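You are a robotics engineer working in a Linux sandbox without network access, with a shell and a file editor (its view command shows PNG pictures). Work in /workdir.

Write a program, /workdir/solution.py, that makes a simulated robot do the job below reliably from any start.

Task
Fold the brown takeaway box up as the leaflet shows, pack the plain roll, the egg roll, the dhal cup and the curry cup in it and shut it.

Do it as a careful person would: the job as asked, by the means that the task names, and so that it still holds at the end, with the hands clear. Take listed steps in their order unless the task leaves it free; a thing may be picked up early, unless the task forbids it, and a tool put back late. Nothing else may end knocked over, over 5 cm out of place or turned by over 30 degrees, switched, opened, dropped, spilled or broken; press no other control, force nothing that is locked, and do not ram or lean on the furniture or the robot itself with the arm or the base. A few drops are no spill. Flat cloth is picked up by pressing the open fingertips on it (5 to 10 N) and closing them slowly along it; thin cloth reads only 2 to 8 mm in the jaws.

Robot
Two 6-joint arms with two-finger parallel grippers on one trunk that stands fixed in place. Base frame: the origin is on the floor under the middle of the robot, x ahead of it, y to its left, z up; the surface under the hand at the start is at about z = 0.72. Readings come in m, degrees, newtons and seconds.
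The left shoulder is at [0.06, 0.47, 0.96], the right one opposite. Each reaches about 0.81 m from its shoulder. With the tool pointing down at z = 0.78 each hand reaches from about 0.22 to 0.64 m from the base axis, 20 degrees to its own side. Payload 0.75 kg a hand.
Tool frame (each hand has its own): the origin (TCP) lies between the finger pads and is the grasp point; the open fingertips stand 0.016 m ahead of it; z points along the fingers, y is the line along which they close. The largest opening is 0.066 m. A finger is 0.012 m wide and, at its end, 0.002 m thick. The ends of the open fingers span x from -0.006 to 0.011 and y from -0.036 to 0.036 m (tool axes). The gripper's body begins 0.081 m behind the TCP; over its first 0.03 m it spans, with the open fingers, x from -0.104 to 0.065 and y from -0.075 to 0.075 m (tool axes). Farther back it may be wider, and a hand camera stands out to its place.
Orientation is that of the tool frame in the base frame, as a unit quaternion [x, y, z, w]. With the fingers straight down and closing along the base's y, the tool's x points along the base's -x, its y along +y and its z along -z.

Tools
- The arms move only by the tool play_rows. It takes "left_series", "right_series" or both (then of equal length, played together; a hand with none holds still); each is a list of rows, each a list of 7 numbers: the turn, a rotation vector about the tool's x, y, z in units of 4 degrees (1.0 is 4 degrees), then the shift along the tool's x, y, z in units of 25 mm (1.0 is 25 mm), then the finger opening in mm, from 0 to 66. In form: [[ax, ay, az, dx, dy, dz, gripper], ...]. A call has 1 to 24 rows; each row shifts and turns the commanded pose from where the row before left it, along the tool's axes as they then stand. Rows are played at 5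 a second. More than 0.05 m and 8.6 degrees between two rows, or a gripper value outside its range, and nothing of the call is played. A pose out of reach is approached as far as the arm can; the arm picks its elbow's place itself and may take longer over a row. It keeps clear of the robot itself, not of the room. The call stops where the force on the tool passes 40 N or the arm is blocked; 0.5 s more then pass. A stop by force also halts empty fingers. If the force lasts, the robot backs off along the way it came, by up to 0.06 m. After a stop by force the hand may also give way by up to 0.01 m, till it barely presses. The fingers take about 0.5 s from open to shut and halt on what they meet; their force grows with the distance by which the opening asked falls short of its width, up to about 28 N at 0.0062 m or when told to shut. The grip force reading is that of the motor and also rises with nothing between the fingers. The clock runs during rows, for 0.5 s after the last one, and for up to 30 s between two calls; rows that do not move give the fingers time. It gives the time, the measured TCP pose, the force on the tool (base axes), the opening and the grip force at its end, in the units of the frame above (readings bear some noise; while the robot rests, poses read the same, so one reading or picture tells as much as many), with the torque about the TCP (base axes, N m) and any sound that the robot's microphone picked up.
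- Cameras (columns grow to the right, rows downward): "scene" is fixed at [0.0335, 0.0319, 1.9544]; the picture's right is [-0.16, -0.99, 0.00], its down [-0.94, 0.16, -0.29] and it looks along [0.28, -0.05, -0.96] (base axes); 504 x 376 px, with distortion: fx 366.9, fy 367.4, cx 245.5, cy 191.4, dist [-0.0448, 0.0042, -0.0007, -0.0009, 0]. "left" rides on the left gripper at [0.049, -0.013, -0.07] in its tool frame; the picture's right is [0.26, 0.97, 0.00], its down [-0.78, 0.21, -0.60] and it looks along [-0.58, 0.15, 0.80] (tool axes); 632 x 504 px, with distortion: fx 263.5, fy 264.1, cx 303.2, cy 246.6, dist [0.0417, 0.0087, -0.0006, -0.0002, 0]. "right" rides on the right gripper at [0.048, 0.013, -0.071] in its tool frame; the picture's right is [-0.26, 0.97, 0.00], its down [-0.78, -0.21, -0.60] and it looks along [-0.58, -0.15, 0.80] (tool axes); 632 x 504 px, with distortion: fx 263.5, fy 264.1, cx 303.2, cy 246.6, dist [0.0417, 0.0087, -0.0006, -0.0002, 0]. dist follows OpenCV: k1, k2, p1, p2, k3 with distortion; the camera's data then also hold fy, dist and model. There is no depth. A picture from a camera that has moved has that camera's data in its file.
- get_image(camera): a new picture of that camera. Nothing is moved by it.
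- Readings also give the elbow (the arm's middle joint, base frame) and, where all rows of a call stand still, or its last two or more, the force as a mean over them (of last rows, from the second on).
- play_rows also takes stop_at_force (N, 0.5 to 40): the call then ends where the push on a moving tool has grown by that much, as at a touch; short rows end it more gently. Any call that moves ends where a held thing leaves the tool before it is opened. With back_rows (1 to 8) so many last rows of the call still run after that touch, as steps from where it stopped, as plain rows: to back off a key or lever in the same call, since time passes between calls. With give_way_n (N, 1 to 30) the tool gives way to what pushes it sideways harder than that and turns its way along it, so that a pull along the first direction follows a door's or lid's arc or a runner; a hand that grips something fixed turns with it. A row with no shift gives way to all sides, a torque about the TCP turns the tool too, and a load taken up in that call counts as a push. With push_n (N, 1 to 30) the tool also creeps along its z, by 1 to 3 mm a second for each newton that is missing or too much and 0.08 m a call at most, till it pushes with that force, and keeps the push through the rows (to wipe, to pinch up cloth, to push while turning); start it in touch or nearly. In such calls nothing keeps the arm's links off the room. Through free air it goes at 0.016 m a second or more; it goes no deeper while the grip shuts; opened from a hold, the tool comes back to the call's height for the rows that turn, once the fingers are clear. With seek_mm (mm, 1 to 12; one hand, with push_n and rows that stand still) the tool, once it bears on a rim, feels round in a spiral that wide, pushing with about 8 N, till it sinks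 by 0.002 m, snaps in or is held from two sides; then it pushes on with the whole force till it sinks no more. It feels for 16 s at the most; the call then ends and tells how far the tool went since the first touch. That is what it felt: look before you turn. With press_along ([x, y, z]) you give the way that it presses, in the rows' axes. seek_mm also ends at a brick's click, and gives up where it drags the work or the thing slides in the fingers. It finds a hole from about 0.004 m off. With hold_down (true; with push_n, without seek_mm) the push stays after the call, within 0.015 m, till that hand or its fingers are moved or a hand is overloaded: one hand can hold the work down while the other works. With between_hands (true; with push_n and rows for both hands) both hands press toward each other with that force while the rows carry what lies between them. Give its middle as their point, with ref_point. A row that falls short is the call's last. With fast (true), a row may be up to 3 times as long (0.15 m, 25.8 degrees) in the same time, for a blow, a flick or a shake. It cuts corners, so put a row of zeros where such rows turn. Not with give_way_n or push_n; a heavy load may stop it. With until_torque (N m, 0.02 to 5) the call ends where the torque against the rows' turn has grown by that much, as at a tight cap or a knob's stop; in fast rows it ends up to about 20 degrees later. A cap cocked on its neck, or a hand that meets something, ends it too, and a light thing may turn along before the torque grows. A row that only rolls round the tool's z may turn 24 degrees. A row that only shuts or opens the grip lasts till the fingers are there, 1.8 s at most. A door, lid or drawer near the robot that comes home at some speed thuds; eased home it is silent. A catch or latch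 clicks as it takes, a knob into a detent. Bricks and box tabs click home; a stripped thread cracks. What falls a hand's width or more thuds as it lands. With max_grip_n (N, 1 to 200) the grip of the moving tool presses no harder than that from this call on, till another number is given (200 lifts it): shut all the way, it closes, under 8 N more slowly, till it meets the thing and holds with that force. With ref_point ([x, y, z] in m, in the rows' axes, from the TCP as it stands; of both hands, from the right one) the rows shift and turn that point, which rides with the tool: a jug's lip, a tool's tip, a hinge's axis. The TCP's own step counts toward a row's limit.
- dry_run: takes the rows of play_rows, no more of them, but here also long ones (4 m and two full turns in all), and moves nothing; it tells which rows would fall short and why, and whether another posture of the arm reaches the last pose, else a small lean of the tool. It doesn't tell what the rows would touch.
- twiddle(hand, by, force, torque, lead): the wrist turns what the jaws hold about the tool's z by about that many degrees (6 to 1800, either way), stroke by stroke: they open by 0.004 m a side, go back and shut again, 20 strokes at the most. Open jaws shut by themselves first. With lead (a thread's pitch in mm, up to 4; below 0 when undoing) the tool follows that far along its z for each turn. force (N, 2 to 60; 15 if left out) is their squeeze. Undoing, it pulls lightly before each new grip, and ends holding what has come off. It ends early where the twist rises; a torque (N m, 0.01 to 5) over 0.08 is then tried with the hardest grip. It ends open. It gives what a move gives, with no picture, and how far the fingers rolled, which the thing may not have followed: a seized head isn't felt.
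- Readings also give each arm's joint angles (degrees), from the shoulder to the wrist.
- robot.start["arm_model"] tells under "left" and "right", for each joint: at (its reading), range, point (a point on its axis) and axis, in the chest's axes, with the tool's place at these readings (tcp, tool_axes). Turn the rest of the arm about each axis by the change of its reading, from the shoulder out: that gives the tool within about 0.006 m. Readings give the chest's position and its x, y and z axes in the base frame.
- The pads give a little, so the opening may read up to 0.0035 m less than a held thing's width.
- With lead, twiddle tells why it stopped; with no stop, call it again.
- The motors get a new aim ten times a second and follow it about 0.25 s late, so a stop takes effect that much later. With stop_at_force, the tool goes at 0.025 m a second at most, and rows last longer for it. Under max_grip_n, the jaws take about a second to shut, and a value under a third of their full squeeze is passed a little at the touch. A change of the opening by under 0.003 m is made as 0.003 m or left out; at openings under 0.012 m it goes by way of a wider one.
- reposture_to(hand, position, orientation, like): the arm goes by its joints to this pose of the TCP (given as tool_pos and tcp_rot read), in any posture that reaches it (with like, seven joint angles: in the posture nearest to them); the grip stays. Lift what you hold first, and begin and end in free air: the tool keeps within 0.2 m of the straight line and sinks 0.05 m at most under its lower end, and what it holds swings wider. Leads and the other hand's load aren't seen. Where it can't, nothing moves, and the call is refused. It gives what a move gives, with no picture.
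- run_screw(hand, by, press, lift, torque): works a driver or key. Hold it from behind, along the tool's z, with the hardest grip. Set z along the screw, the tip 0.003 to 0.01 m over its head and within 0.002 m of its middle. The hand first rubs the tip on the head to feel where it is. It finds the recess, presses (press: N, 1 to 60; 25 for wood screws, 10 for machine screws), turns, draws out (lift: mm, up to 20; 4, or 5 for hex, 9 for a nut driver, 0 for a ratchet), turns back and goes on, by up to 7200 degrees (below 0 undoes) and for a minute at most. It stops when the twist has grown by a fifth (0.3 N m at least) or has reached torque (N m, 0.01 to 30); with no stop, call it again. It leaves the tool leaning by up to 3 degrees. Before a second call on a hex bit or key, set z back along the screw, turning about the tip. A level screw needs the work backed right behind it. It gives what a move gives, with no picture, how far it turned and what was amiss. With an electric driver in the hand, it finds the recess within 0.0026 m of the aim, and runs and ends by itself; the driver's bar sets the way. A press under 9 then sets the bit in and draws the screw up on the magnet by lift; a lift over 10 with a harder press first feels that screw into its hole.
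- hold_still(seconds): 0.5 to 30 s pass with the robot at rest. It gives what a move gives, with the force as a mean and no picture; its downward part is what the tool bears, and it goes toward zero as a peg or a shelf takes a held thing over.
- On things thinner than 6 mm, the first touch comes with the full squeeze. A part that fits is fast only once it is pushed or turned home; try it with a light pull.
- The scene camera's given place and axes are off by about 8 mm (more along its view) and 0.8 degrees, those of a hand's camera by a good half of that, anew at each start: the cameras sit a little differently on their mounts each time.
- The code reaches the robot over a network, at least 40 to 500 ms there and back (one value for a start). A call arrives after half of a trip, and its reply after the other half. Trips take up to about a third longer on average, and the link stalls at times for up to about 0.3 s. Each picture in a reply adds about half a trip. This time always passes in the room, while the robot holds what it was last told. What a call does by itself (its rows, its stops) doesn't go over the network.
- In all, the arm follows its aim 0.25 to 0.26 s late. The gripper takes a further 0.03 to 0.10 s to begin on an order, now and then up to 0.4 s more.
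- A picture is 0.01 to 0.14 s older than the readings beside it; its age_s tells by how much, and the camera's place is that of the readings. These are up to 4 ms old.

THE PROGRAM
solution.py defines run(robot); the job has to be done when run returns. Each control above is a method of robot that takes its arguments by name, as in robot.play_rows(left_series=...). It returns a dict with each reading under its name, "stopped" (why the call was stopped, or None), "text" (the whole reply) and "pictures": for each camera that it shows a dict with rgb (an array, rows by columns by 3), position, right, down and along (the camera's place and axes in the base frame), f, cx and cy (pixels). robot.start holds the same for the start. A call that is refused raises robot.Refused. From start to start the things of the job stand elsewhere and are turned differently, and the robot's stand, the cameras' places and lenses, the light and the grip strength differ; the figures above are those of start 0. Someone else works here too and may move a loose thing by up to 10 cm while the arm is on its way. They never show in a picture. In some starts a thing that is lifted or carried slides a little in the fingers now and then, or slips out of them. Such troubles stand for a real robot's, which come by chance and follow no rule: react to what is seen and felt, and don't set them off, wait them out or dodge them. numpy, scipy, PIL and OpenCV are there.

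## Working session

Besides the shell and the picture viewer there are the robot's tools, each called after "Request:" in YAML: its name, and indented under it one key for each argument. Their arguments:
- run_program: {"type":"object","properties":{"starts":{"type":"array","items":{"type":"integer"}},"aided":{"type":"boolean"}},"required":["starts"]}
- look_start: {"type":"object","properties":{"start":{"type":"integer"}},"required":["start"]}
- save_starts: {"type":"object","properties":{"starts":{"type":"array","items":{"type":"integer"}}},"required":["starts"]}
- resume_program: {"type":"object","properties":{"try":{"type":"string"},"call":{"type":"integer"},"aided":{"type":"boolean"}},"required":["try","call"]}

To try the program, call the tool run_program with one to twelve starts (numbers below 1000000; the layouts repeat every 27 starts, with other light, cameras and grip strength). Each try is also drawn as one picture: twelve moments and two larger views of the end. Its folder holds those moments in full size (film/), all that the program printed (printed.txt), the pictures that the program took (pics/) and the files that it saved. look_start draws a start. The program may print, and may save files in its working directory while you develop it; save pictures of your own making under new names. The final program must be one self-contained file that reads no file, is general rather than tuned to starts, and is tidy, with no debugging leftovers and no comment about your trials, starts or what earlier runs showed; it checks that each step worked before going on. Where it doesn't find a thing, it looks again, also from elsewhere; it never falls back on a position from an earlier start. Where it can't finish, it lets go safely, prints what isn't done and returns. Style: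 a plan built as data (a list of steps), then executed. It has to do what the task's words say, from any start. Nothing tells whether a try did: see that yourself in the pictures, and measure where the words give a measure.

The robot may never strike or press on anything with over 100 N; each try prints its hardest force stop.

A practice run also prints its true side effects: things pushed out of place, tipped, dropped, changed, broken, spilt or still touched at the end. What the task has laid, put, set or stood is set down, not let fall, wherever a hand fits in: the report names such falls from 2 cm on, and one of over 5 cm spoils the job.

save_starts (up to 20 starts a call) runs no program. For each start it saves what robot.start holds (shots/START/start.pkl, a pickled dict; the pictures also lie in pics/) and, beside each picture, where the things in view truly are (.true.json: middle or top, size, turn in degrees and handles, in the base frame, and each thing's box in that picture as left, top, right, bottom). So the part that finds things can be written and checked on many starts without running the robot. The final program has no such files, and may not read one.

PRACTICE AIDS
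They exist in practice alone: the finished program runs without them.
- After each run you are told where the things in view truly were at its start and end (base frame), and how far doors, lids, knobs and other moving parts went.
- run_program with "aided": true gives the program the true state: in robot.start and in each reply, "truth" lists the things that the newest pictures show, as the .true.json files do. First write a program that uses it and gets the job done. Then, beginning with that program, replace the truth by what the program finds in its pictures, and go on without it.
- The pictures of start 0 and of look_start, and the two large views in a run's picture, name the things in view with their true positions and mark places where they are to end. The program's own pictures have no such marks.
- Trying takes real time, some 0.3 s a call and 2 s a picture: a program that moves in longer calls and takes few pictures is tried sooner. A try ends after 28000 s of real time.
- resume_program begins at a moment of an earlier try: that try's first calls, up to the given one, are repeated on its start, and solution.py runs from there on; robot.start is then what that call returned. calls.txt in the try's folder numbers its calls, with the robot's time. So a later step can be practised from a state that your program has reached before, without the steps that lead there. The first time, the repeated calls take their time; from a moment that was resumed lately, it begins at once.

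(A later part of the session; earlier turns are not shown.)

```bash
cd /workdir && ls runs | tail -20 && cat src/h_lid.py
```

```text
090_start65
090_start69
090_start70
090_start71
090_start72
090_start73
090_start74
091_start55
092_start51
092_start72
092_start75
092_start76
092_start77
092_start78
092_start79
092_start80
092_start81
092_start83
092_start84
092_start85


# ---------------------------------------------------------------- the back wall and the lid

LID, AJAR = 0.1528, 57  # the lid's length, and its angle when the flap is first touched
BRACE = np.array([-2 * HALF_DEPTH - 0.008, 0.035])  # where the right hand backs the front wall
# Fold angles, and their doubts, of the shut lid and of one that has sprung open.
SHUT = {"back wall": (88, 3), "lid": (93, 20), "lid flap": (85, 3), "right lid wing": (90, 3), "left lid wing": (90, 3)}
SPRUNG = {"back wall": (48, 15), "lid": (40, 20), "lid flap": (50, 10)}


def tilt_back(rig, degrees=84.0):
    """Takes the box by its front wall and tips it backward, so that the table bends the back wall's crease."""
    def grasp(side, height=0.0):
        return rig.belief.box() @ tip_at(tool_axes(-UP, side * Y_AXIS), (0, -0.0782, 0.014 + height))

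    def tipped(side, a):
        box, start = rig.belief.box(), grasp(side)
        lead = about(apply(start, TIP), -box[:3, 0], min(a, 4))
        return about(apply(box, (0, HALF_DEPTH, -CARD / 2)), -box[:3, 0], a) @ lead @ start

    tips = np.arange(0, degrees + 1, 7)
    side = rig.choose(HAND, (1, -1), lambda side: [grasp(side, 0.07)] + [tipped(side, a) for a in tips])
    rig.travel(HAND, grasp(side, 0.07), 0.035, 0.09)
    rig.look(HAND)
    down = [grasp(side, height) for height in (0.05, 0.035, 0.02, 0.01)]
    rig.play(HAND, line(rig.aimed(HAND), down[0], 0.01) + down[1:], 0.035)
    rig.trim(HAND)
    rig.play(HAND, [grasp(side)] * 5, [0.035] + [0] * 4, max_grip_n=200)
    rig.play(HAND, [tipped(side, a) for a in np.arange(0, degrees + 1, 4)], 0)
    rig.wait(8)
    back = np.arange(degrees, -1, -4)
    rig.play(HAND, [tipped(side, a) for a in back] + [grasp(side)] * 3, [0] * len(back) + [0.03] * 3)
    rig.play(HAND, [grasp(side, height) for height in (0.01, 0.025, 0.045, 0.065, 0.085)], 0.03)
    rig.view(HAND, rig.belief.box()[:3, 3], [(turn(UP, slant) @ X_AXIS, 90, 0.3) for slant in (0, -20, 20)])
    rig.review({"back wall": 35, "lid": 7})
    if flap_angle(rig, "back wall") < 20:
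        raise Trouble("the back wall does not stay up")


def on_lid(wall, lid, along):
    """A point (out, up) of the lid's outer face that far from its crease, at these fold angles."""
    return WALL * heading(wall) + along * heading(wall + lid) + CARD / 2 * heading(wall + lid - 90)


def on_flap(wall, lid, flap, along):
    """The same for the lid's flap."""
    turns = np.cumsum([wall, lid, flap])
    return heading(turns) @ (WALL, LID, along) + CARD / 2 * heading(turns[-1] - 90)


def expect_all(rig, angles):
    for name, (angle, doubt) in angles.items():
        rig.belief.expect(name, angle, doubt)


class Lid:
    """The left hand leads the lid over and holds it by the hinge; the right braces the box and tucks the flap in."""

    def __init__(self, rig):
        self.rig, self.flap, bent = rig, flap_angle(rig, "lid flap"), np.clip(flap_angle(rig, "lid") - 8, 0, 40)
        self.raising = [(wall, bent) for wall in np.linspace(flap_angle(rig, "back wall"), 90, 12)]
        self.raising += [(90, lid) for lid in np.linspace(bent + 4, 44, 11)]
        self.ahead = 0.0

        def right_poses(slant):
            self.slant = slant
            visits = (BRACE + (-0.03, 0.08), 45), (BRACE, 45), (on_flap(90, 75, 105, 0.026), 30)
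            return [self.right(*visit) for visit in visits]

        def left_poses(side):
            self.side = side
            return [self.fork(*p)[0] for p in self.raising] + [self.astride(lid)[0] for lid in range(44, 95, 10)]

        self.slant = rig.choose("right", (0, -15, 15, -30, 30), right_poses)
        self.side = rig.choose(HAND, (1, -1), left_poses)

    def left(self, lean, point, which, opening):
        """The left tool's pose with its front (1) or its rear (-1) fingertip at a point, and the opening."""
        axes = turn(-Y_AXIS, lean) @ tool_axes(-UP, self.side * X_AXIS)
        local = finger(-self.side * which, opening)
        return hinge(self.rig, "back wall") @ tip_at(axes, (point[0], 0, point[1]), local), opening

    def right(self, point, elevation):
        G = hinge(self.rig, "back wall")
        return tip_at(pointing(turn(UP, self.slant) @ G[:3, 0], elevation), apply(G, (point[0], 0, point[1])))

    def fork(self, wall, lid):
        opening = np.interp(wall + lid, [72, 86], [OPEN, 0.04])
        return self.left(max(wall + lid - 150, -72), on_lid(wall, lid, LID - 0.02), -1, opening)

    def astride(self, lid):
        front, rear = on_lid(90, lid, 0.048), np.array([CARD / 2 + 0.001, WALL - 0.014])
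        return self.left(-np.degrees(np.arctan2(*np.abs(front - rear)[::-1])), front, 1, np.linalg.norm(front - rear))

    def drive(self, stations, force=(0, 0), points=None, push=None):
        """Takes the left hand through its stations and, if they are given, the right fingertip through points."""
        rig, plane = self.rig, hinge(self.rig, "back wall")[:3, [0, 2]].T
        courses = {HAND: rig.course(HAND, [T for T, _ in stations], [g for _, g in stations], np.dot(force, plane))}
        if points is not None:
            courses["right"] = rig.course("right", [self.right(point, 32) for point in points], 0, push @ plane)
        rig.drive(courses)

    def approach(self):
        """Sets the right hand against the front wall and the left one behind the lid's end."""
        rig, (wall, lid) = self.rig, self.raising[0]
        rig.travel(HAND, self.fork(wall, lid)[0] @ frame(p=-UP * 0.08), OPEN, 0.2)
        rig.look(HAND)
        rig.travel("right", self.right(BRACE - (0.03, 0), 45), 0, 0.1)
        rig.glance("right", least=FAIR_MATCH)
        rig.go("right", self.right(BRACE, 45), step=0.01)
        for back in (0.03, 0.0):
            rig.go(HAND, self.fork(wall - 2, lid)[0] @ frame(p=-UP * back), step=0.015)

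    def lead_over(self):
        """Raises the lid by its end, then slides down it and sets the fingers astride its hinge."""
        def bearing(along):
            return 0.3 / along * heading(224)

        for part in np.array_split(np.array(self.raising), 2):
            self.drive([self.fork(*p) for p in part])
        far, near = on_lid(90, 44, LID - 0.02), on_lid(90, 44, 0.048)
        self.drive([self.left(lean, far, -1, 0.04) for lean in np.linspace(-20, -54, 6)]
                   + [self.left(-54, far, -1, opening) for opening in (0.03, 0.02, 0.01, 0, 0)], bearing(0.13))
        leans, alongs = np.linspace((-50, 0.125), (-25, 0.048), 9).T
        self.drive([self.left(lean, on_lid(90, 44, along), 1, 0) for lean, along in zip(leans, alongs)],
                   [bearing(along) + 0.08 / along * heading(-46) for along in alongs])
        self.drive([self.left(-25, near, 1, opening) for opening in np.linspace(0.01, OPEN, 6)]
                   + [self.left(lean, near, 1, OPEN) for lean in np.linspace(-30, -54, 5)], bearing(0.048))
        self.drive([self.astride(lid) for lid in np.linspace(44, AJAR, 6)], np.linspace(bearing(0.048), (-1, -7.5), 6))
        self.rig.go("right", self.right(BRACE + (-0.05, 0.03), 40))

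    def tuck(self, spare):
        """Bends the flap under and lowers the lid. Tells whether the flap has gone in behind the front wall.

        The left hand keeps back by as many degrees as the lid is seen to run ahead of it, and by `spare` more."""
        def sweep(first, last, count=5):
            lids, flaps, pushes, spares = np.linspace(first, last, count).T
            points = [on_flap(90, lid, flap, 0.03) + 0.0026 * heading(lid + flap) for lid, flap in zip(lids, flaps)]
            push = np.outer(pushes, heading(-10))
            stations = [self.astride(lid) for lid in lids - self.ahead - spares]
            self.drive(stations, (-1, -7) - push * (0.9, 0), points, push)

        rig = self.rig
        rig.go("right", self.right(on_flap(90, AJAR, self.flap, 0.027) + (-0.08, 0.01), 45))
        self.drive([self.astride(AJAR)] * 3, (-1, -7.5))
        expect_all(rig, {"back wall": (90, 2), "lid": (AJAR - 1, 4), "lid flap": (self.flap, 4)})
        rig.belief.unsettle(0.005, 1.5)
        rig.glance("right", reaches=(0.0, 0.04), least=FAIR_MATCH)
        wall, lid, flap = (flap_angle(rig, name) for name in ("back wall", "lid", "lid flap"))
        self.ahead = np.clip(wall + lid - 90 - AJAR + 3, 0, 8)
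        touch = on_flap(wall, lid, flap, 0.03) + 0.003 * heading(wall + lid + flap - 90)
        rig.go("right", self.right(touch + (-0.03, 0.02), 32))
        rig.go("right", self.right(touch + (0.003, 0.008), 32), step=0.012)
        rig.trim("right")
        sag, under, inward = dict(rig.sag), (65, 104 + spare, 5.5, spare), rig.belief.box()[:3, 1]
        sweep((lid, flap, 0, spare), (62, 84, 4, spare))
        sweep((62.5, 88, 4.5, spare), under)
        for hand, way in [(HAND, inward), ("right", -inward)] * 2:
            if rig.miss(hand) @ way > 0.002:  # the hands have given way to each other
                rig.trim(hand)
                sweep(under, under, 2)
        sweep((66.5, *under[1:]), (77, 105 + spare, 5.5, 0), 8)
        rig.sag = sag
        return rig.miss("right")[2] < 0.013

    def press_home(self):
        """Draws the right fingertip out from under the lid and presses the lid down. Tells whether it went down."""
        rig, last = self.rig, on_flap(90, 77, 105, 0.03) + (-0.0026, 0)
        pushes, away = np.array([5, 3, 1, 0, 0]), np.outer((0.002, 0.005, 0.009, 0.015, 0.03), (-1, 0.5))
        self.drive([self.astride(lid) for lid in np.linspace(78, 80, 5) - self.ahead * pushes / 5],
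                   np.c_[-pushes, [-8] * 5], last + away, np.outer(pushes, heading(-10)))
        self.drive([self.astride(lid) for lid in np.linspace(82, 93, 6)], (0, -11))
        return rig.miss(HAND)[2] < 0.009

    def release(self):
        rig = self.rig
        rig.wait(5)
        rig.go(HAND, rig.aimed(HAND) @ frame(p=-UP * 0.02), step=0.005)
        rig.go(HAND, rig.aimed(HAND) @ frame(p=-UP * 0.08))


def covered(rig):
    """Whether the right hand's camera sees smooth card, and no food or shade, where the shut lid lies."""
    picture, top = rig.picture("right"), grid(np.arange(-0.08, 0.081, 0.004), np.arange(-0.065, 0.066, 0.004))
    view = inverse(rig.eye("right", picture)) @ rig.belief.box()
    pixels = picture.project(apply(view, np.dstack([top, np.full(top.shape[:2], WALL)])))
    shown = picture.inside(pixels) & (sample(picture.hidden, pixels) < 0.01)
    shade = np.log(sample(picture.rgb[..., 0], pixels) + 10)[shown]
    return len(shade) > 300 and np.percentile(np.abs(shade - np.median(shade)), 90) < 0.45


def shut_lid(rig):
    """Shuts the lid and looks whether it stays shut with the hands clear."""
    def lid_down():
        return flap_angle(rig, "lid") + flap_angle(rig, "back wall") > 174

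    if not lid_down():
        lid = Lid(rig)
        lid.approach()
        try:
            lid.lead_over()
            if not any(lid.tuck(spare) and lid.press_home() for spare in (0, 3, 6, 0)):
                raise Trouble("the lid flap does not go in")
            lid.release()
        except Trouble:
            expect_all(rig, SPRUNG)
            raise
        expect_all(rig, SHUT)
    rig.park(HAND)
    views = [(turn(UP, slant) @ Y_AXIS, elevation, 0.25) for elevation in (70, 60, 50) for slant in (-30, 0)]
    rig.view("right", rig.belief.box()[:3, 3], views)
    if not covered(rig):
        expect_all(rig, SPRUNG)
        raise Trouble("the lid has sprung open")
    rig.review({"lid": 93}, "right")
    rig.park("right")
    if not lid_down():
        raise Trouble("the lid does not stay down")
```

```bash
cd /workdir && cat src/i_pack.py src/j_plan.py
```

```text
# ---------------------------------------------------------------- moving the box

def food_rim(name, T):
    """Points round a thing's outline."""
    size = (ROLL if "roll" in name else CUP) / 2
    a = np.radians(np.arange(0, 360, 15))
    ring = np.c_[np.cos(a), np.sin(a), 0 * a]
    return apply(T, (np.clip(1.3 * ring, -1, 1) if "roll" in name else ring) * size)


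def in_box(rig, point):
    x, y, _ = apply(inverse(rig.belief.box()), point)
    return abs(x) < HALF_WIDTH and abs(y) < HALF_DEPTH


def good_place(rig, x, y, front):
    """A square place for the box at that x and y, but safely on the table and at least `front` from the food."""
    x = max(x, rig.edge + 0.118)
    rims = [food_rim(name, T) for name, T in rig.food.items() if not in_box(rig, T[:3, 3])]
    y = max([y] + [py + front for rim in rims for px, py, _ in rim if abs(px - x) < 0.11])
    return on_table(x, y, 0, TABLE + CARD / 2)


def bring_box(rig, x=0.415, y=0.24, front=0.21, slack=1.0):
    """Slides the box to a good place by one of its upright walls."""
    target = good_place(rig, x, y, front)
    off = gap(target, rig.belief.box()) + (0, 0.0045, 0, 0, 0, 0)
    sides = [name for name in ("left side", "right side") if flap_angle(rig, name) > 60]
    walls = ["front wall"] if locked(rig) else sides
    if not walls or np.abs(off[[0, 1, 5]] / (0.016, 0.02, 0.1)).max() < slack:
        return

    def grasp(box, name, side, pitch, height=0.0):
        wall = inverse(rig.belief.box()) @ hinge(rig, name)
        out = np.interp(height, [0, 0.012], [0.02, 0.04]) / np.tan(np.radians(flap_angle(rig, name)))
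        middle = (out - 0.0033 * locked(rig), 0, 0.032 + height)
        return box @ wall @ tip_at(turn(X_AXIS, pitch) @ tool_axes(-UP, side * X_AXIS), middle)

    options = [(name, side, pitch) for pitch in (0, 15, -15) for name in walls for side in (1, -1)]
    ends = rig.belief.box(), target
    hold = rig.choose(HAND, options, lambda hold: [grasp(box, *hold, height) for box in ends for height in (0.05, 0)])
    rig.travel(HAND, grasp(rig.belief.box(), *hold, 0.05), 0.04, 0.18 if flap_angle(rig, "back wall") > 20 else 0.11)
    rig.look(HAND)
    box = rig.belief.box()
    rig.play(HAND, [grasp(box, *hold, height) for height in (0.04, 0.025, 0.012, 0.004, 0)], 0.036)
    rig.trim(HAND)
    rig.play(HAND, [grasp(box, *hold)] * 4, 0, max_grip_n=200)
    if not 0.001 < rig.width(HAND) < 0.014:
        raise Trouble("the wall is not in the fingers")
    rig.play(HAND, [grasp(T, *hold) for T in line(box, target, 0.012, 3.0)] + [grasp(target, *hold)] * 2, 0)
    rig.belief.place_box(on_table(*target[:2, 3], yaw_of(target)), 0.005, 2)
    rig.play(HAND, [grasp(target, *hold, height) for height in (0, 0, 0, 0.012, 0.03, 0.055)],
             [0.012, 0.025, 0.03, 0.036, 0.045, OPEN])
    rig.review()
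    if np.abs(gap(target, rig.belief.box())[[0, 1, 5]] / (0.03, 0.03, 0.2)).max() > 1:
        raise Trouble("the box has not come along")


# ---------------------------------------------------------------- packing

PLACES = {"plain roll": (0.052, 0.002), "egg roll": (-0.052, 0.002), "dhal cup": (0, -0.025), "curry cup": (0, 0.035)}
GENTLE_GRIP, HOVER, FOUND = 4.0, 0.068, 0.31
PALM = list(product((-0.104, 0.065), (-0.075, 0.075), [-0.081]))  # corners of the gripper's body
STAND = 0.19  # how far ahead the robot's own stand reaches


def other(hand):
    return HANDS[hand == HANDS[0]]


def width_of(name):
    return (ROLL if "roll" in name else CUP)[0]


def holding(name, spin, pitch, lean, along):
    """The tool's frame in that of a thing that it holds."""
    height, depth = (0.0135, 0.005) if "roll" in name else (0.025, 0.012)
    axes = turn(UP, spin) @ turn(Y_AXIS, lean) @ pointing(Y_AXIS, 90 - pitch)
    return tip_at(axes, (0, along, height + 0.0002 * abs(lean)), TIP - UP * depth)


def clearance(rig, name, points):
    """How far points stand from the other food and from the box's walls."""
    gaps = [0.05]
    for neighbour, T in rig.food.items():
        if neighbour != name:
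            x, y, z = np.abs(apply(inverse(T), points)).T
            aside = np.hypot(x, np.maximum(y - 0.042 * ("roll" in neighbour), 0)) - width_of(neighbour) / 2
            gaps += list(np.maximum(aside, z - CUP[2]))
    x, y, z = np.abs(apply(inverse(rig.belief.box()), points)).T
    return min(gaps + list(np.maximum(np.abs(np.maximum(x - HALF_WIDTH, y - HALF_DEPTH + 0.003)) - 0.003, z - WALL)))


def finger_room(rig, name, T):
    """The clearance of the fingers round a thing, with the tool at this pose."""
    fingers = [TIP + (x * (0.005 + 0.2 * up), side * (width_of(name) / 2 + 0.005 + 0.42 * up), -up)
               for x in (-1, 1) for side in (-1, 1) for up in (0, 0.015, 0.04)]
    return clearance(rig, name, apply(T, fingers))


def skew(name, way):
    """By how many degrees the fingers close askew on a roll."""
    return abs((way[0] + 90) % 180 - 90) * ("roll" in name)


def holds(rig, name, neat):
    """The ways to take a thing, or only those neat enough for the box; the upright and roomy ones first."""
    def cost(way):
        room = finger_room(rig, name, rig.food[name] @ holding(name, *way))
        return np.abs(way) @ (0, 1, 2, 3000) + 2 * skew(name, way) + 40 * (way[1] > 36) - 5000 * min(room, 0.005)

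    pitches = (0, 8, -8, 15, -15) + (() if neat else (22, 29, 36, 42))
    if "cup" in name:
        return sorted(product(range(0, 360, 15), pitches, [0], [0]), key=cost)
    if neat:
        return sorted(product((0, 180), pitches, (0, 5, -5), [0]), key=cost)
    spins = [spin + askew for spin in (0, 180) for askew in (0, 12, -12, 24, -24)]
    return sorted(product(spins, pitches, (0, 5, -5, 10, -10, 14, -14), (0, 0.015, -0.015)), key=cost)


def reaches(rig, hand, *poses):
    if min(apply(T, PALM)[:, 0].min() for T in poses) < STAND:
        return False
    return rig.posture(hand, [raised(T, height) for T in poses for height in (0, HOVER)])[1] > 3.5


def into_box(rig, name):
    """The left hand, its way to take a thing and the thing's frame in the box, or None where it can't."""
    for way in holds(rig, name, neat=True):
        T = holding(name, *way)
        if reaches(rig, HAND, rig.food[name] @ T):
            for spin in (0, 180) if "roll" in name else (120, 60, -120, -60):
                place = on_table(*PLACES[name], spin - way[0], CARD / 2)
                if reaches(rig, HAND, rig.food[name] @ T, rig.belief.box() @ place @ T):
                    return HAND, way, place, True
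    return None


def into_reach(rig, name):
    """A hand, its way to take a thing, and a free place from which the left hand can then take it."""
    here, box = rig.food[name], rig.belief.box()
    places = [on_table(x, y, yaw, TABLE) for x in np.arange(rig.edge + 0.04, 0.56, 0.02)
              for y in np.arange(-0.1, box[1, 3] - HALF_DEPTH - 0.02, 0.02) for yaw in range(0, 360, 30)
              if np.linalg.norm((x, y) - SHOULDERS[HAND][:2]) < 0.585]
    places = [T for T in places
              if food_rim(name, T)[:, 0].min() > rig.edge + 0.015 and clearance(rig, name, food_rim(name, T)) > 0.012]
    places.sort(key=lambda T: np.linalg.norm(gap(here, T) * (1, 1, 0, 0, 0, 0.03)))
    for way in holds(rig, name, neat=False):
        hold = holding(name, *way)
        for hand in HANDS:
            if reaches(rig, hand, here @ hold):
                for T in places:
                    roomy = reaches(rig, hand, T @ hold) and finger_room(rig, name, T @ hold) > 0.004
                    if roomy and reaches(rig, hand, here @ hold, T @ hold):
                        return hand, way, T, False
    raise Trouble(f"no hand reaches the {name}")


def see_food(rig, camera, picture, name, centre, reach, most=FOUND):
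    """Notes where a picture shows a thing, and tells whether it does."""
    T, misfit = find_food(picture, rig.eye(camera, picture), name, centre, reach, rig.belief.box())
    known = rig.food.pop(name, T)
    if "cup" in name or T[:3, 0] @ known[:3, 0] < 0:
        T = T @ frame(turn(UP, yaw_of(known) - yaw_of(T) if "cup" in name else 180))
    if misfit < most:
        rig.food[name] = T
    return misfit < most


def seek_food(rig, names, first=0):
    """Looks for things through the hands' cameras, from one place after another. Returns those still missing."""
    middle = rig.belief.box()[:2, 3]
    views = [("right", (0.45, -0.06), 0.34), (HAND, (0.45, 0.04), 0.3), (HAND, (0.32, 0.08), 0.26),
             (HAND, middle, 0.25), (HAND, (0.56, 0.1), 0.25), (HAND, middle + (0.1, 0), 0.34),
             ("right", (0.34, -0.06), 0.25), ("right", (0.56, -0.06), 0.25), ("right", (0.45, -0.18), 0.25)]
    for hand, place, distance in views[first:] + views[:first]:
        way = np.r_[place - SHOULDERS[hand][:2], 0]
        rig.park(other(hand))
        rig.view(hand, np.r_[place, TABLE], [(way, elevation, distance) for elevation in (95, 85, 75, 65, 55, 45)])
        picture = rig.picture(hand)
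        names = [name for name in names if not see_food(rig, hand, picture, name, (0.45, 0.1), 0.32)]
        if not names:
            break
    rig.park("right")
    return names


def take(rig, hand, name, way):
    """Looks at a thing from above and closes the fingers round it. Tells whether it lay as expected and is held."""
    hold, expected = holding(name, *way), rig.food[name]
    rig.travel(hand, raised(expected @ hold, HOVER), OPEN, 0.12)
    if not see_food(rig, hand, rig.picture(hand), name, expected[:2, 3], 0.11):
        return False
    if np.abs(gap(expected, rig.food[name]) / (0.02, 0.02, 1, 1, 1, 0.2)).max() > 1:
        return False
    spare = (0.01 if in_box(rig, expected[:3, 3]) else 0.016) + 0.0005 * skew(name, way)
    T, opening = rig.food[name] @ hold, min(width_of(name) + spare, OPEN)
    rig.play(hand, [raised(T, height) for height in (0.055, 0.042, 0.032, 0.026)], opening)
    rig.trim(hand)
    rig.play(hand, [raised(T, height) for height in (0.018, 0.01, 0.004, 0)], opening)
    rig.grip(hand, 0, 8, max_grip_n=GENTLE_GRIP)
    if not grips(rig, hand, name):
        release(rig, hand, name, T)
    return grips(rig, hand, name)


def grips(rig, hand, name):
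    return rig.opening[hand] == 0 and abs(rig.width(hand) - width_of(name)) < 0.012


def lower(rig, hand, T):
    rig.play(hand, [raised(T, height) for height in (HOVER, 0.055, 0.042, 0.034)], carrying=True)
    rig.trim(hand)
    rig.play(hand, [raised(T, height) for height in (0.027, 0.02, 0.013, 0.007, 0.003, 0, -0.001)], carrying=True)


def release(rig, hand, name, T):
    opening = min(max(width_of(name), rig.width(hand) + 0.002) + 0.007, OPEN)
    up = [raised(T, height) for height in (0, 0, 0, 0.004, 0.012, 0.025, 0.045, HOVER, HOVER)]
    rig.play(hand, up, [opening] * 7 + [OPEN] * 2)


def picture_past(rig, name, way):
    """A picture of the left hand's camera in which the thing that it holds counts as hidden."""
    picture, T = rig.picture(HAND), inverse(holding(name, *way) @ rig.belief.mounts[HAND])
    rims = np.vstack([food_rim(name, T @ frame(p=UP * height)) for height in (0.005, CUP[2])])
    hull = cv2.convexHull(np.round(picture.project(rims)).astype(np.int32))
    picture.hide(cv2.fillConvexPoly(np.zeros(picture.grey.shape, np.uint8), hull, 1))
    return picture


def carry(rig, hand, name, way, place, boxed):
    """Moves a thing to a place, given in the box's frame if it is to be boxed. If that fails, it is put back."""
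    def goal():
        return rig.belief.box() @ place if boxed else place

    rig.park(other(hand))
    if not take(rig, hand, name, way):
        return
    hold = holding(name, *way)
    origin = rig.food[name] @ hold
    try:
        rig.play(hand, [raised(origin, height) for height in (0.004, 0.012, 0.025, 0.04, 0.055, HOVER)], carrying=True)
        if boxed:
            middle = rig.belief.box() @ on_table(0, 0, yaw_of(place))
            rig.travel(hand, raised(middle @ hold, 0.11), clear=HOVER, carrying=True)
            rig.belief.unsettle(0.003, 1)
            rig.look(hand, picture=picture_past(rig, name, way))
        rig.travel(hand, raised(goal() @ hold, HOVER), clear=HOVER, carrying=True)
        lower(rig, hand, goal() @ hold)
    except Trouble:
        rig.grip(hand, 0, 5)
        if not grips(rig, hand, name):  # it has slipped out of the fingers
            rig.go(hand, raised(rig.aimed(hand), 0.04), OPEN)
            del rig.food[name]
            return
        rig.travel(hand, raised(origin, HOVER), clear=HOVER + 0.015)
        lower(rig, hand, origin)
        release(rig, hand, name, origin)
        raise
    rig.food[name] = goal()
    release(rig, hand, name, goal() @ hold)
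    see_food(rig, hand, rig.picture(hand), name, goal()[:2, 3], 0.04, FOUND + 0.08)


def packed(rig, name):
    off = gap(rig.belief.box() @ on_table(*PLACES[name], 0), rig.food[name])
    return abs(off[0]) < 0.009 and abs(off[1]) < 0.012 and ("cup" in name or abs(np.sin(off[5])) < 0.15)


def pack(rig, name):
    """Puts a thing in its place in the box, by way of a place on the table where the left hand does not reach it."""
    for attempt in range(8):
        if name not in rig.food and seek_food(rig, [name], attempt // 3):
            raise Trouble(f"the {name} is nowhere to be seen")
        if packed(rig, name):
            return
        hand, way, place, boxed = into_box(rig, name) or into_reach(rig, name)
        carry(rig, hand, name, way, place, boxed)
    raise Trouble(f"the {name} does not lie in its place")


# ---------------------------------------------------------------- the job

def find_mounts(rig):
    """Finds where each hand's camera truly sits, from the open fingers in its picture."""
    for hand in HANDS:
        rig.park(hand)
        picture = rig.picture(hand)
        nominal = inverse(links(hand, rig.joints(hand))[0]) @ picture.pose
        first = Picture(rig.robot.start["pictures"][hand])
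        fits = [find_mount(picture, nominal, rig.width(hand)),
                find_mount(first, nominal, rig.robot.start[hand + "_width"])]
        rig.belief.mounts[hand] = min(fits, key=lambda fit: fit[1])[0]


def find_box(rig):
    """Seeks the box all over the table from overhead, and else through the left hand's camera."""
    for hand in HANDS:
        rig.park(hand)
    rig.belief.unsettle(0.1, 30)
    try:
        rig.look("scene", reach=0.3)
    except Trouble:
        rig.view(HAND, rig.belief.box()[:3, 3], [(X_AXIS, elevation, 0.4) for elevation in (95, 80, 65)])
        rig.look(HAND, reach=0.25)


def survey(rig):
    """Finds the box, learns from several sides of it how far each arm's readings are off, and finds the food."""
    find_mounts(rig)
    rig.belief.place_box(on_table(0.45, 0.25, 0), 0.1, 30)
    find_box(rig)
    for hand, y, views in (("right", -0.12, ((60, 85, 0.34), (90, 70, 0.3), (70, 60, 0.26))),
                           (HAND, 0.03, ((0, 90, 0.36), (-90, 90, 0.28), (80, 100, 0.28), (0, 65, 0.26)))):
        for bearing, elevation, distance in views:
            way = turn(UP, bearing) @ X_AXIS
            options = [(way, elevation - less, distance + less / 400) for less in range(0, 51, 10)]
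            rig.view(hand, apply(rig.belief.box(), (0, y, 0)), options)
            rig.look(hand, reach=0.05)
        rig.park(hand)
    picture = rig.picture("scene")
    rig.edge = near_edge(picture, rig.eye("scene", picture))
    seek_food(rig, FOOD)


def fold_first_side(rig):
    """Raises the side that lies handier, so that the box can be moved by it."""
    if max(flap_angle(rig, name) for name in ("right side", "left side")) < 60:
        fold_flap(rig, "right side" if rig.belief.box()[0, 3] < 0.43 else "left side", 83)


def recover(rig):
    """Lets go, lifts the hands clear and finds the box anew."""
    let_go(rig)
    find_box(rig)


def let_go(rig):
    """Opens the fingers a little and draws each hand back that is near the table."""
    for hand in HANDS:
        try:
            rig.grip(hand, min(rig.width(hand) + 0.012, OPEN), max_grip_n=200)
            if apply(rig.aimed(hand), TIP)[2] < TABLE + 0.2:
                rig.go(hand, rig.aimed(hand) @ frame(p=-UP * 0.06), step=0.012)
        except (Trouble, rig.robot.Refused) as trouble:
            print(f"letting go: {trouble}")


PLAN = [
    ("look over the table", survey),
    ("fold a side up", fold_first_side),
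    ("set the blank square", bring_box),
    ("fold the right side up", fold_flap, "right side", 83),
    ("fold the left side up", fold_flap, "left side", 83),
    ("set the blank square", bring_box, 0.415, 0.23),
    ("fold the right front ear in", fold_ear, "right front ear"),
    ("fold the left front ear in", fold_ear, "left front ear"),
    ("fold the right back ear in", fold_ear, "right back ear"),
    ("fold the left back ear in", fold_ear, "left back ear"),
    ("check the front ears", check_ears, "front"),
    ("set the box square", bring_box),
    ("fold the front wall up", tilt_box),
    ("bring the box near the right arm", bring_box, 0.415, 0.2, 0.135),
    ("fold the wall top and the inner wall over", roll_over),
    ("check the back ears", check_ears, "back"),
    ("set the box square", bring_box, 0.415, 0.21),
    ("fold the right lid wing up", fold_flap, "right lid wing", 94),
    ("move the box away from the left shoulder", bring_box, 0.445, 0.21),
    ("fold the left lid wing up", fold_flap, "left lid wing", 94),
    ("fold the lid flap up", fold_flap, "lid flap", 56),
    ("set the box square", bring_box, 0.415, 0.21),
    ("fold the back wall up", tilt_back),
    ("look for the food", seek_food, FOOD),
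    *[(f"pack the {name}", pack, name) for name in FOOD],
    ("bring the box near the right arm", bring_box, 0.415, 0.16),
    ("shut the lid", shut_lid),
]


def run(robot):
    rig = Rig(robot)
    for index, (title, action, *arguments) in enumerate(PLAN):
        for attempt in range(4):
            try:
                if attempt:
                    recover(rig)
                action(rig, *arguments)
                break
            except (Trouble, robot.Refused) as trouble:
                print(f"{title}: {trouble}")
        else:
            let_go(rig)
            print("Not done:", "; ".join(step[0] for step in PLAN[index:]))
            return
    print("The box is folded, packed and shut.")
```

```bash
cd /workdir && cat src/e_find.py; grep -nE "^[a-z].*: |^!!|^== |^The box|^Not done|Traceback|FOOD" runs/092_start75/out.txt | cut -c1-260 | tail -70
```

```text
# ---------------------------------------------------------------- finding things by their colours

# Colours are warmth and redness beyond those of the table.
WHITE, BROWN, CRUST, YELLOW, RED = (-0.01, 0.0), (0.16, 0.04), (0.205, 0.06), (0.45, 0.07), (0.19, 0.15)
FOOD = {"plain roll": WHITE, "egg roll": YELLOW, "dhal cup": CRUST, "curry cup": RED}
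ROLL, CUP = np.array([0.042, 0.115, 0.027]), np.array([0.051, 0.051, 0.028])
FARTHEST = 0.67  # no hand reaches things that lie farther ahead


def grid(xs, ys):
    return np.stack(np.meshgrid(xs, ys, indexing="ij"), axis=-1)


def food_marks(name, ground):
    """Points of a thing on ground of that colour, the colours they may show, and their weight. A roll lies along y."""
    x, y = grid(*[np.arange(-0.068, 0.0681, 0.002)] * 2).reshape(-1, 2).T
    if "cup" in name:
        r, points = np.hypot(x, y), np.c_[x, y, np.full(len(x), CUP[2])]
        return [(points[r < 0.0175], [WHITE], 0.3), (points[(r > 0.0185) & (r < 0.0252)], [FOOD[name]], 0.5),
                (points[(r > 0.028) & (r < 0.035)], [ground, BROWN] + [CRUST] * (ground == BROWN), 0.2)]
    points = np.c_[x, y, ROLL[2] / 2 * (1 + np.sqrt(np.maximum(0, 1 - (x / 0.021) ** 2 - (y / 0.0575) ** 8)))]
    beyond = np.maximum(np.abs(x) - 0.021, np.abs(y) - 0.0575)
    lettered = (np.abs(x) < 0.007) & (np.abs(y) < 0.018)
    return [(points[(beyond < 0) & (np.abs(y) < 0.025) & ~lettered], [FOOD[name]], 0.3),
            (points[(beyond < -0.001) & (y > 0.027)], [CRUST], 0.225),
            (points[(beyond < -0.001) & (y < -0.027)], [CRUST], 0.225),
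            (points[(beyond > 0.002) & (beyond < 0.009)], [ground], 0.25)]


def box_marks(angles, eye):
    """The same for the box at these fold angles; the eye is given in the box's frame."""
    flat = grid(np.arange(-0.15, 0.15, 0.005), np.arange(-0.2, 0.34, 0.005)).reshape(-1, 2)
    frames, flat = panel_frames(angles), np.c_[flat, np.zeros(len(flat))]
    card = np.vstack([apply(frames[name], flat[covers(name, flat[:, :2])]) for name in PANELS])
    around = np.vstack([posed(frames, EDGE_PANEL, EDGE_POINT + EDGE_OUT * step) for step in (0.006, 0.012, 0.018)])
    return [(card, [BROWN], 0.5), (around[np.isinf(first_hit(frames, eye, around - eye))], [WHITE], 0.5)]


class TopView:
    """A square of the table in a picture, as seen from above, with a margin around it."""

    def __init__(self, picture, eye, centre, reach, step=0.0025, height=0.0, margin=0.0):
        self.picture, self.eye, self.step, self.level = picture, eye, step, TABLE + height
        steps = np.arange(-reach - margin, reach + margin + 1e-6, step)
        self.places = grid(centre[0] + steps, centre[1] + steps)
        self.beyond = np.abs(grid(steps, steps)).max(axis=2) > reach
        self.pixels, self.shown = self.trace(self.places)
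        colours, self.bright = np.dstack([picture.warmth, picture.redness]), None
        self.colours = colours - np.float32(self.tint(colours))

    def tint(self, colours):
        """The table's colour, the least warm one but for blue, in this camera's picture that showed most of it."""
        pixels, shown = self.trace(grid(np.arange(0.3, 0.7, 0.005), np.arange(-0.22, 0.55, 0.005)))
        seen = sample(colours, pixels)[shown & (sample(self.picture.warmth, pixels) > -0.12)]
        if len(seen) > 10:
            bare = seen[seen[:, 0] < np.percentile(seen[:, 0], 5) + 0.08]
            self.picture.tints.append((len(bare), *np.percentile(bare, 40, axis=0)))
        return max(self.picture.tints, default=(0, 0, 0))[1:]

    def trace(self, places):
        """The pixels of these places, and which of them show."""
        points = apply(inverse(self.eye), np.dstack([places, np.full(places.shape[:2], self.level)]))
        pixels = self.picture.project(points)
        unhidden = sample(self.picture.hidden, pixels) < 0.01
        return pixels, self.picture.inside(pixels) & (points[..., 2] > 0.03) & unhidden

    def unlike(self, colours):
        """For each pixel of the picture, how far it is from these colours, from 0 to 1."""
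        def far(colour):
            shade = 0 if self.bright is None or colour not in (BROWN, CRUST) else self.bright - (colour == CRUST)
            strength = np.clip(self.colours @ np.float32(colour) / np.dot(colour, colour), 1, 1.6)[..., None]
            spread = max(0.14, colour[0] / 2.5), 0.08
            return (((self.colours - strength * colour) / spread) ** 2).sum(axis=2) + shade ** 2

        nearest = np.min([far(colour) for colour in colours], axis=0)
        return np.where(self.picture.hidden > 0, 0.5, np.minimum(nearest, 1)).astype(np.float32)

    def find(self, marks, yaws, floor=0.0):
        """The frame at which the marks fit best, and their misfit from 0 to 1."""
        maps = [self.unlike(colours) for _, colours, _ in marks]
        flat = [np.where(self.shown, sample(image, self.pixels), 0.5).astype(np.float32) - 0.5 for image in maps]
        middle, eye = np.r_[self.places.mean(axis=(0, 1)), TABLE + floor], self.eye[:3, 3]
        half = int(max(np.linalg.norm(points, axis=1).max() for points, _, _ in marks) / self.step * 1.5)
        best = (np.inf,)
        for yaw in yaws:
            misfit = 1.0 * self.beyond
            for (points, _, weight), image in zip(marks, flat):
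                rays = apply(on_table(*middle[:2], yaw, middle[2]), points) - eye
                cells = (eye + rays * (self.level - eye[2]) / rays[:, 2:] - middle)[:, :2] / self.step
                kernel = np.zeros((2 * half + 1, 2 * half + 1), np.float32)
                index = np.clip(np.round(cells).astype(int) + half, 0, 2 * half)
                np.add.at(kernel, tuple(index.T), weight / len(points))
                misfit = misfit + cv2.filter2D(image, -1, kernel, borderType=cv2.BORDER_CONSTANT)
            best = min(best, (misfit.min(), *self.places.reshape(-1, 2)[misfit.argmin()], yaw))

        def misfits(place):
            T = inverse(self.eye) @ on_table(*place, TABLE + floor)
            groups = [self.picture.project(apply(T, points)) for points, _, _ in marks]
            return [np.where(self.picture.inside(pixels), sample(image, pixels[None])[0], 0.5).mean()
                    for pixels, image in zip(groups, maps)]

        def misfit(place):
            return np.dot(misfits(place), [weight for _, _, weight in marks])

        place, moves = np.array(best[1:]), np.diag([1, 1, 1000 * (len(yaws) > 1)])
        for size in np.repeat([0.003, 0.0015, 0.0007, 0.0003], 4):
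            place = min(place + size * np.vstack([np.zeros(3), moves, -moves]), key=misfit)
        return on_table(*place, TABLE + floor), max(misfit(place), max(misfits(place)) - 0.35)


def labelled(picture, eye, name, T):
    """Whether letters show where a thing's label would be: red ones on a roll, dark ones on a cup's white lid."""
    image = picture.redness - 0.35 * picture.warmth if "roll" in name else picture.grey
    zone = grid(np.arange(-0.007, 0.0071, 0.001), np.arange(-0.015, 0.0151, 0.001)).reshape(-1, 2)
    groups = [np.c_[zone, np.full(len(zone), ROLL[2])]] + [points for points, _, _ in food_marks(name, WHITE)]
    letters, label, *_, ground = [sample(image, picture.project(apply(inverse(eye) @ T, points))[None])
                                  for points in groups]
    if "roll" in name:
        return np.percentile(letters, 85) > np.median(label) + 0.04
    ink, paper = np.percentile(letters, (10, 90))
    return ink < 0.85 * paper and np.median(label) > 1.08 * np.median(ground)


def find_food(picture, eye, name, centre, reach, box):
    """Where a thing shows best that near a place, on the table or in the box, and its misfit."""
    view = TopView(picture, eye, centre, reach, height=0.022, margin=0.07)
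    yaws = range(0, 180, 10) if "roll" in name else [0]
    outside = (np.abs((view.places - box[:2, 3]) @ box[:2, :2]) - (HALF_WIDTH, HALF_DEPTH)).max(axis=2)
    beyond, found = view.beyond | (view.places[..., 0] > FARTHEST), [(box, 1.0)]

    def search(barred, ground, floor):
        view.beyond = beyond | barred
        for _ in range(4):
            if view.beyond.all():
                return
            T, misfit = view.find(food_marks(name, ground), yaws, floor)
            plain = not labelled(picture, eye, name, T)
            found.append((T, misfit + (0.25 if "roll" in name else 0.15) * plain))
            if misfit > 0.3 or not plain:
                return
            view.beyond |= np.linalg.norm(view.places - T[:2, 3], axis=2) < 0.03

    search(outside < 0.015, WHITE, 0.0)
    inside = view.shown & (outside < -0.01)
    if inside.any():  # in the box, crust differs from card only by its brightness
        dim = np.percentile(sample(picture.grey, view.pixels)[inside], 25)
        view.bright = np.clip(np.log((picture.grey + 5) / (dim + 5)) / 0.4 - 0.5, 0, 1)
        search(outside > -0.015, BROWN, CARD)
    return min(found, key=lambda fit: fit[1])


def near_edge(picture, eye):
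    """How far ahead of the robot the table begins."""
    view = TopView(picture, eye, (0.42, 0.2), 0.235)
    shade = np.log(sample(picture.grey, view.pixels) + 10)
    bare = view.shown & (sample(view.colours[..., 0], view.pixels) < 0.08)
    steps = (np.clip((shade[6:] - shade[:-6]) / 0.15, 0, 1) * bare[6:]).sum(axis=1) / (bare[6:].sum(axis=1) + 20)
    steps = steps[:len(steps) // 2]
    return view.places[3 + np.flatnonzero(steps > 0.7 * steps.max())[-1], 0, 0] - 0.005
303:== 10 check the front ears (after #292, 978s)
308:== 11 set the box square (after #296, 994s)
309:== 12 fold the front wall up (after #296, 994s)
332:== 13 bring the box near the right arm (after #317, 1081s)
340:== 14 fold the wall top and the inner wall over (after #324, 1099s)
398:== 15 check the back ears (after #381, 1271s)
403:== 16 set the box square (after #385, 1280s)
411:== 17 fold the right lid wing up (after #392, 1297s)
466:== 18 move the box away from the left shoulder (after #444, 1486s)
474:== 19 fold the left lid wing up (after #451, 1503s)
518:== 20 fold the lid flap up (after #494, 1661s)
545:== 21 set the box square (after #520, 1769s)
554:== 22 fold the back wall up (after #528, 1798s)
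567:== 23 look for the food (after #540, 1860s)
570:#543 FOOD plain roll m0.15 at 557,51,78 err 2,6,0
571:#543 FOOD egg roll m0.13 at 577,-21,93 err 3,5,2
572:#543 FOOD dhal cup m0.51 at 283,43,0 err 2,-1,-0
573:#543 FOOD curry cup m0.08 at 392,-26,0 err 2,2,0
576:#546 FOOD dhal cup m0.52 at 611,23,0 err 330,-21,-0
578:#548 FOOD dhal cup m0.38 at 280,45,0 err -1,1,-0
580:#550 FOOD dhal cup m0.36 at 569,60,0 err 288,16,-0
582:#552 FOOD dhal cup m0.53 at 620,28,0 err 339,-16,-0
584:#554 FOOD dhal cup m0.54 at 521,384,0 err 240,340,-0
587:#557 FOOD dhal cup m0.43 at 382,287,0 err 101,243,-0
589:#559 FOOD dhal cup m0.51 at 612,11,0 err 331,-33,-0
591:#561 FOOD dhal cup m0.50 at 606,6,0 err 325,-38,-0
593:== 24 pack the plain roll (after #562, 1908s)
596:#565 FOOD plain roll m0.20 at 560,51,78 err 5,6,-0
605:#574 FOOD plain roll m0.22 at 502,100,90 err 3,6,1
608:#577 FOOD plain roll m0.08 at 496,99,90 err -3,5,1
619:#588 FOOD plain roll m0.21 at 465,290,1 err -5,3,1
620:== 25 pack the egg roll (after #588, 1970s)
624:#592 FOOD egg roll m0.14 at 578,-20,93 err 4,6,2
633:#601 FOOD egg roll m0.18 at 476,83,121 err 0,6,1
638:#606 FOOD egg roll m0.08 at 472,81,120 err -4,4,0
649:#617 FOOD egg roll m0.20 at 360,292,2 err -5,4,2
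650:== 26 pack the dhal cup (after #617, 2044s)
654:#621 FOOD dhal cup m0.38 at 284,42,0 err 3,-2,-0
657:#624 FOOD dhal cup m0.44 at 462,278,0 err 181,234,-0
659:#626 FOOD dhal cup m0.37 at 280,46,0 err -1,2,-0
661:#628 FOOD dhal cup m0.51 at 472,382,0 err 191,338,-0
663:#630 FOOD dhal cup m0.38 at 632,155,0 err 351,111,-0
665:#632 FOOD dhal cup m0.44 at 354,253,0 err 73,209,-0
668:#635 FOOD dhal cup m0.44 at 374,285,0 err 93,241,-0
670:#637 FOOD dhal cup m0.40 at 639,130,0 err 358,86,-0
672:#639 FOOD dhal cup m0.39 at 634,141,0 err 353,97,-0
674:pack the dhal cup: the dhal cup is nowhere to be seen
678:== 26 pack the dhal cup (after #643, 2095s)
680:#645 FOOD dhal cup m0.53 at 283,42,0 err 2,-2,-0
683:#648 FOOD dhal cup m0.44 at 462,277,0 err 181,233,-0
685:#650 FOOD dhal cup m0.37 at 279,46,0 err -2,2,-0
687:#652 FOOD dhal cup m0.51 at 469,380,0 err 188,336,-0
689:#654 FOOD dhal cup m0.38 at 632,157,0 err 351,113,-0
691:#656 FOOD dhal cup m0.45 at 348,251,0 err 67,207,-0
694:#659 FOOD dhal cup m0.44 at 378,293,0 err 97,249,-0
696:#661 FOOD dhal cup m0.39 at 642,132,0 err 361,88,-0
698:#663 FOOD dhal cup m0.53 at 630,127,0 err 349,83,-0
700:pack the dhal cup: the dhal cup is nowhere to be seen
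704:== 26 pack the dhal cup (after #667, 2143s)
706:#669 FOOD dhal cup m0.37 at 284,43,0 err 3,-1,-0
709:#672 FOOD dhal cup m0.44 at 461,277,0 err 180,233,-0
711:#674 FOOD dhal cup m0.37 at 278,46,0 err -3,2,-0
713:#676 FOOD dhal cup m0.51 at 470,380,0 err 189,336,-0
715:#678 FOOD dhal cup m0.38 at 632,155,0 err 351,111,-0
717:#680 FOOD dhal cup m0.44 at 352,252,0 err 71,208,-0
720:#683 FOOD dhal cup m0.44 at 379,281,0 err 98,237,-0
722:#685 FOOD dhal cup m0.39 at 638,130,0 err 357,86,-0
724:#687 FOOD dhal cup m0.53 at 632,132,0 err 351,88,-0
726:!! <run_path>.Trouble: the dhal cup is nowhere to be seen
727:== end (after #688, 2187s) RS=89 LS=89 RFE=90 LFE=90 RBE=90 LBE=87 FW=90 WT=82 IW=98 BW=35 lid=-1 RLW=94 LLW=95 LF=52
```

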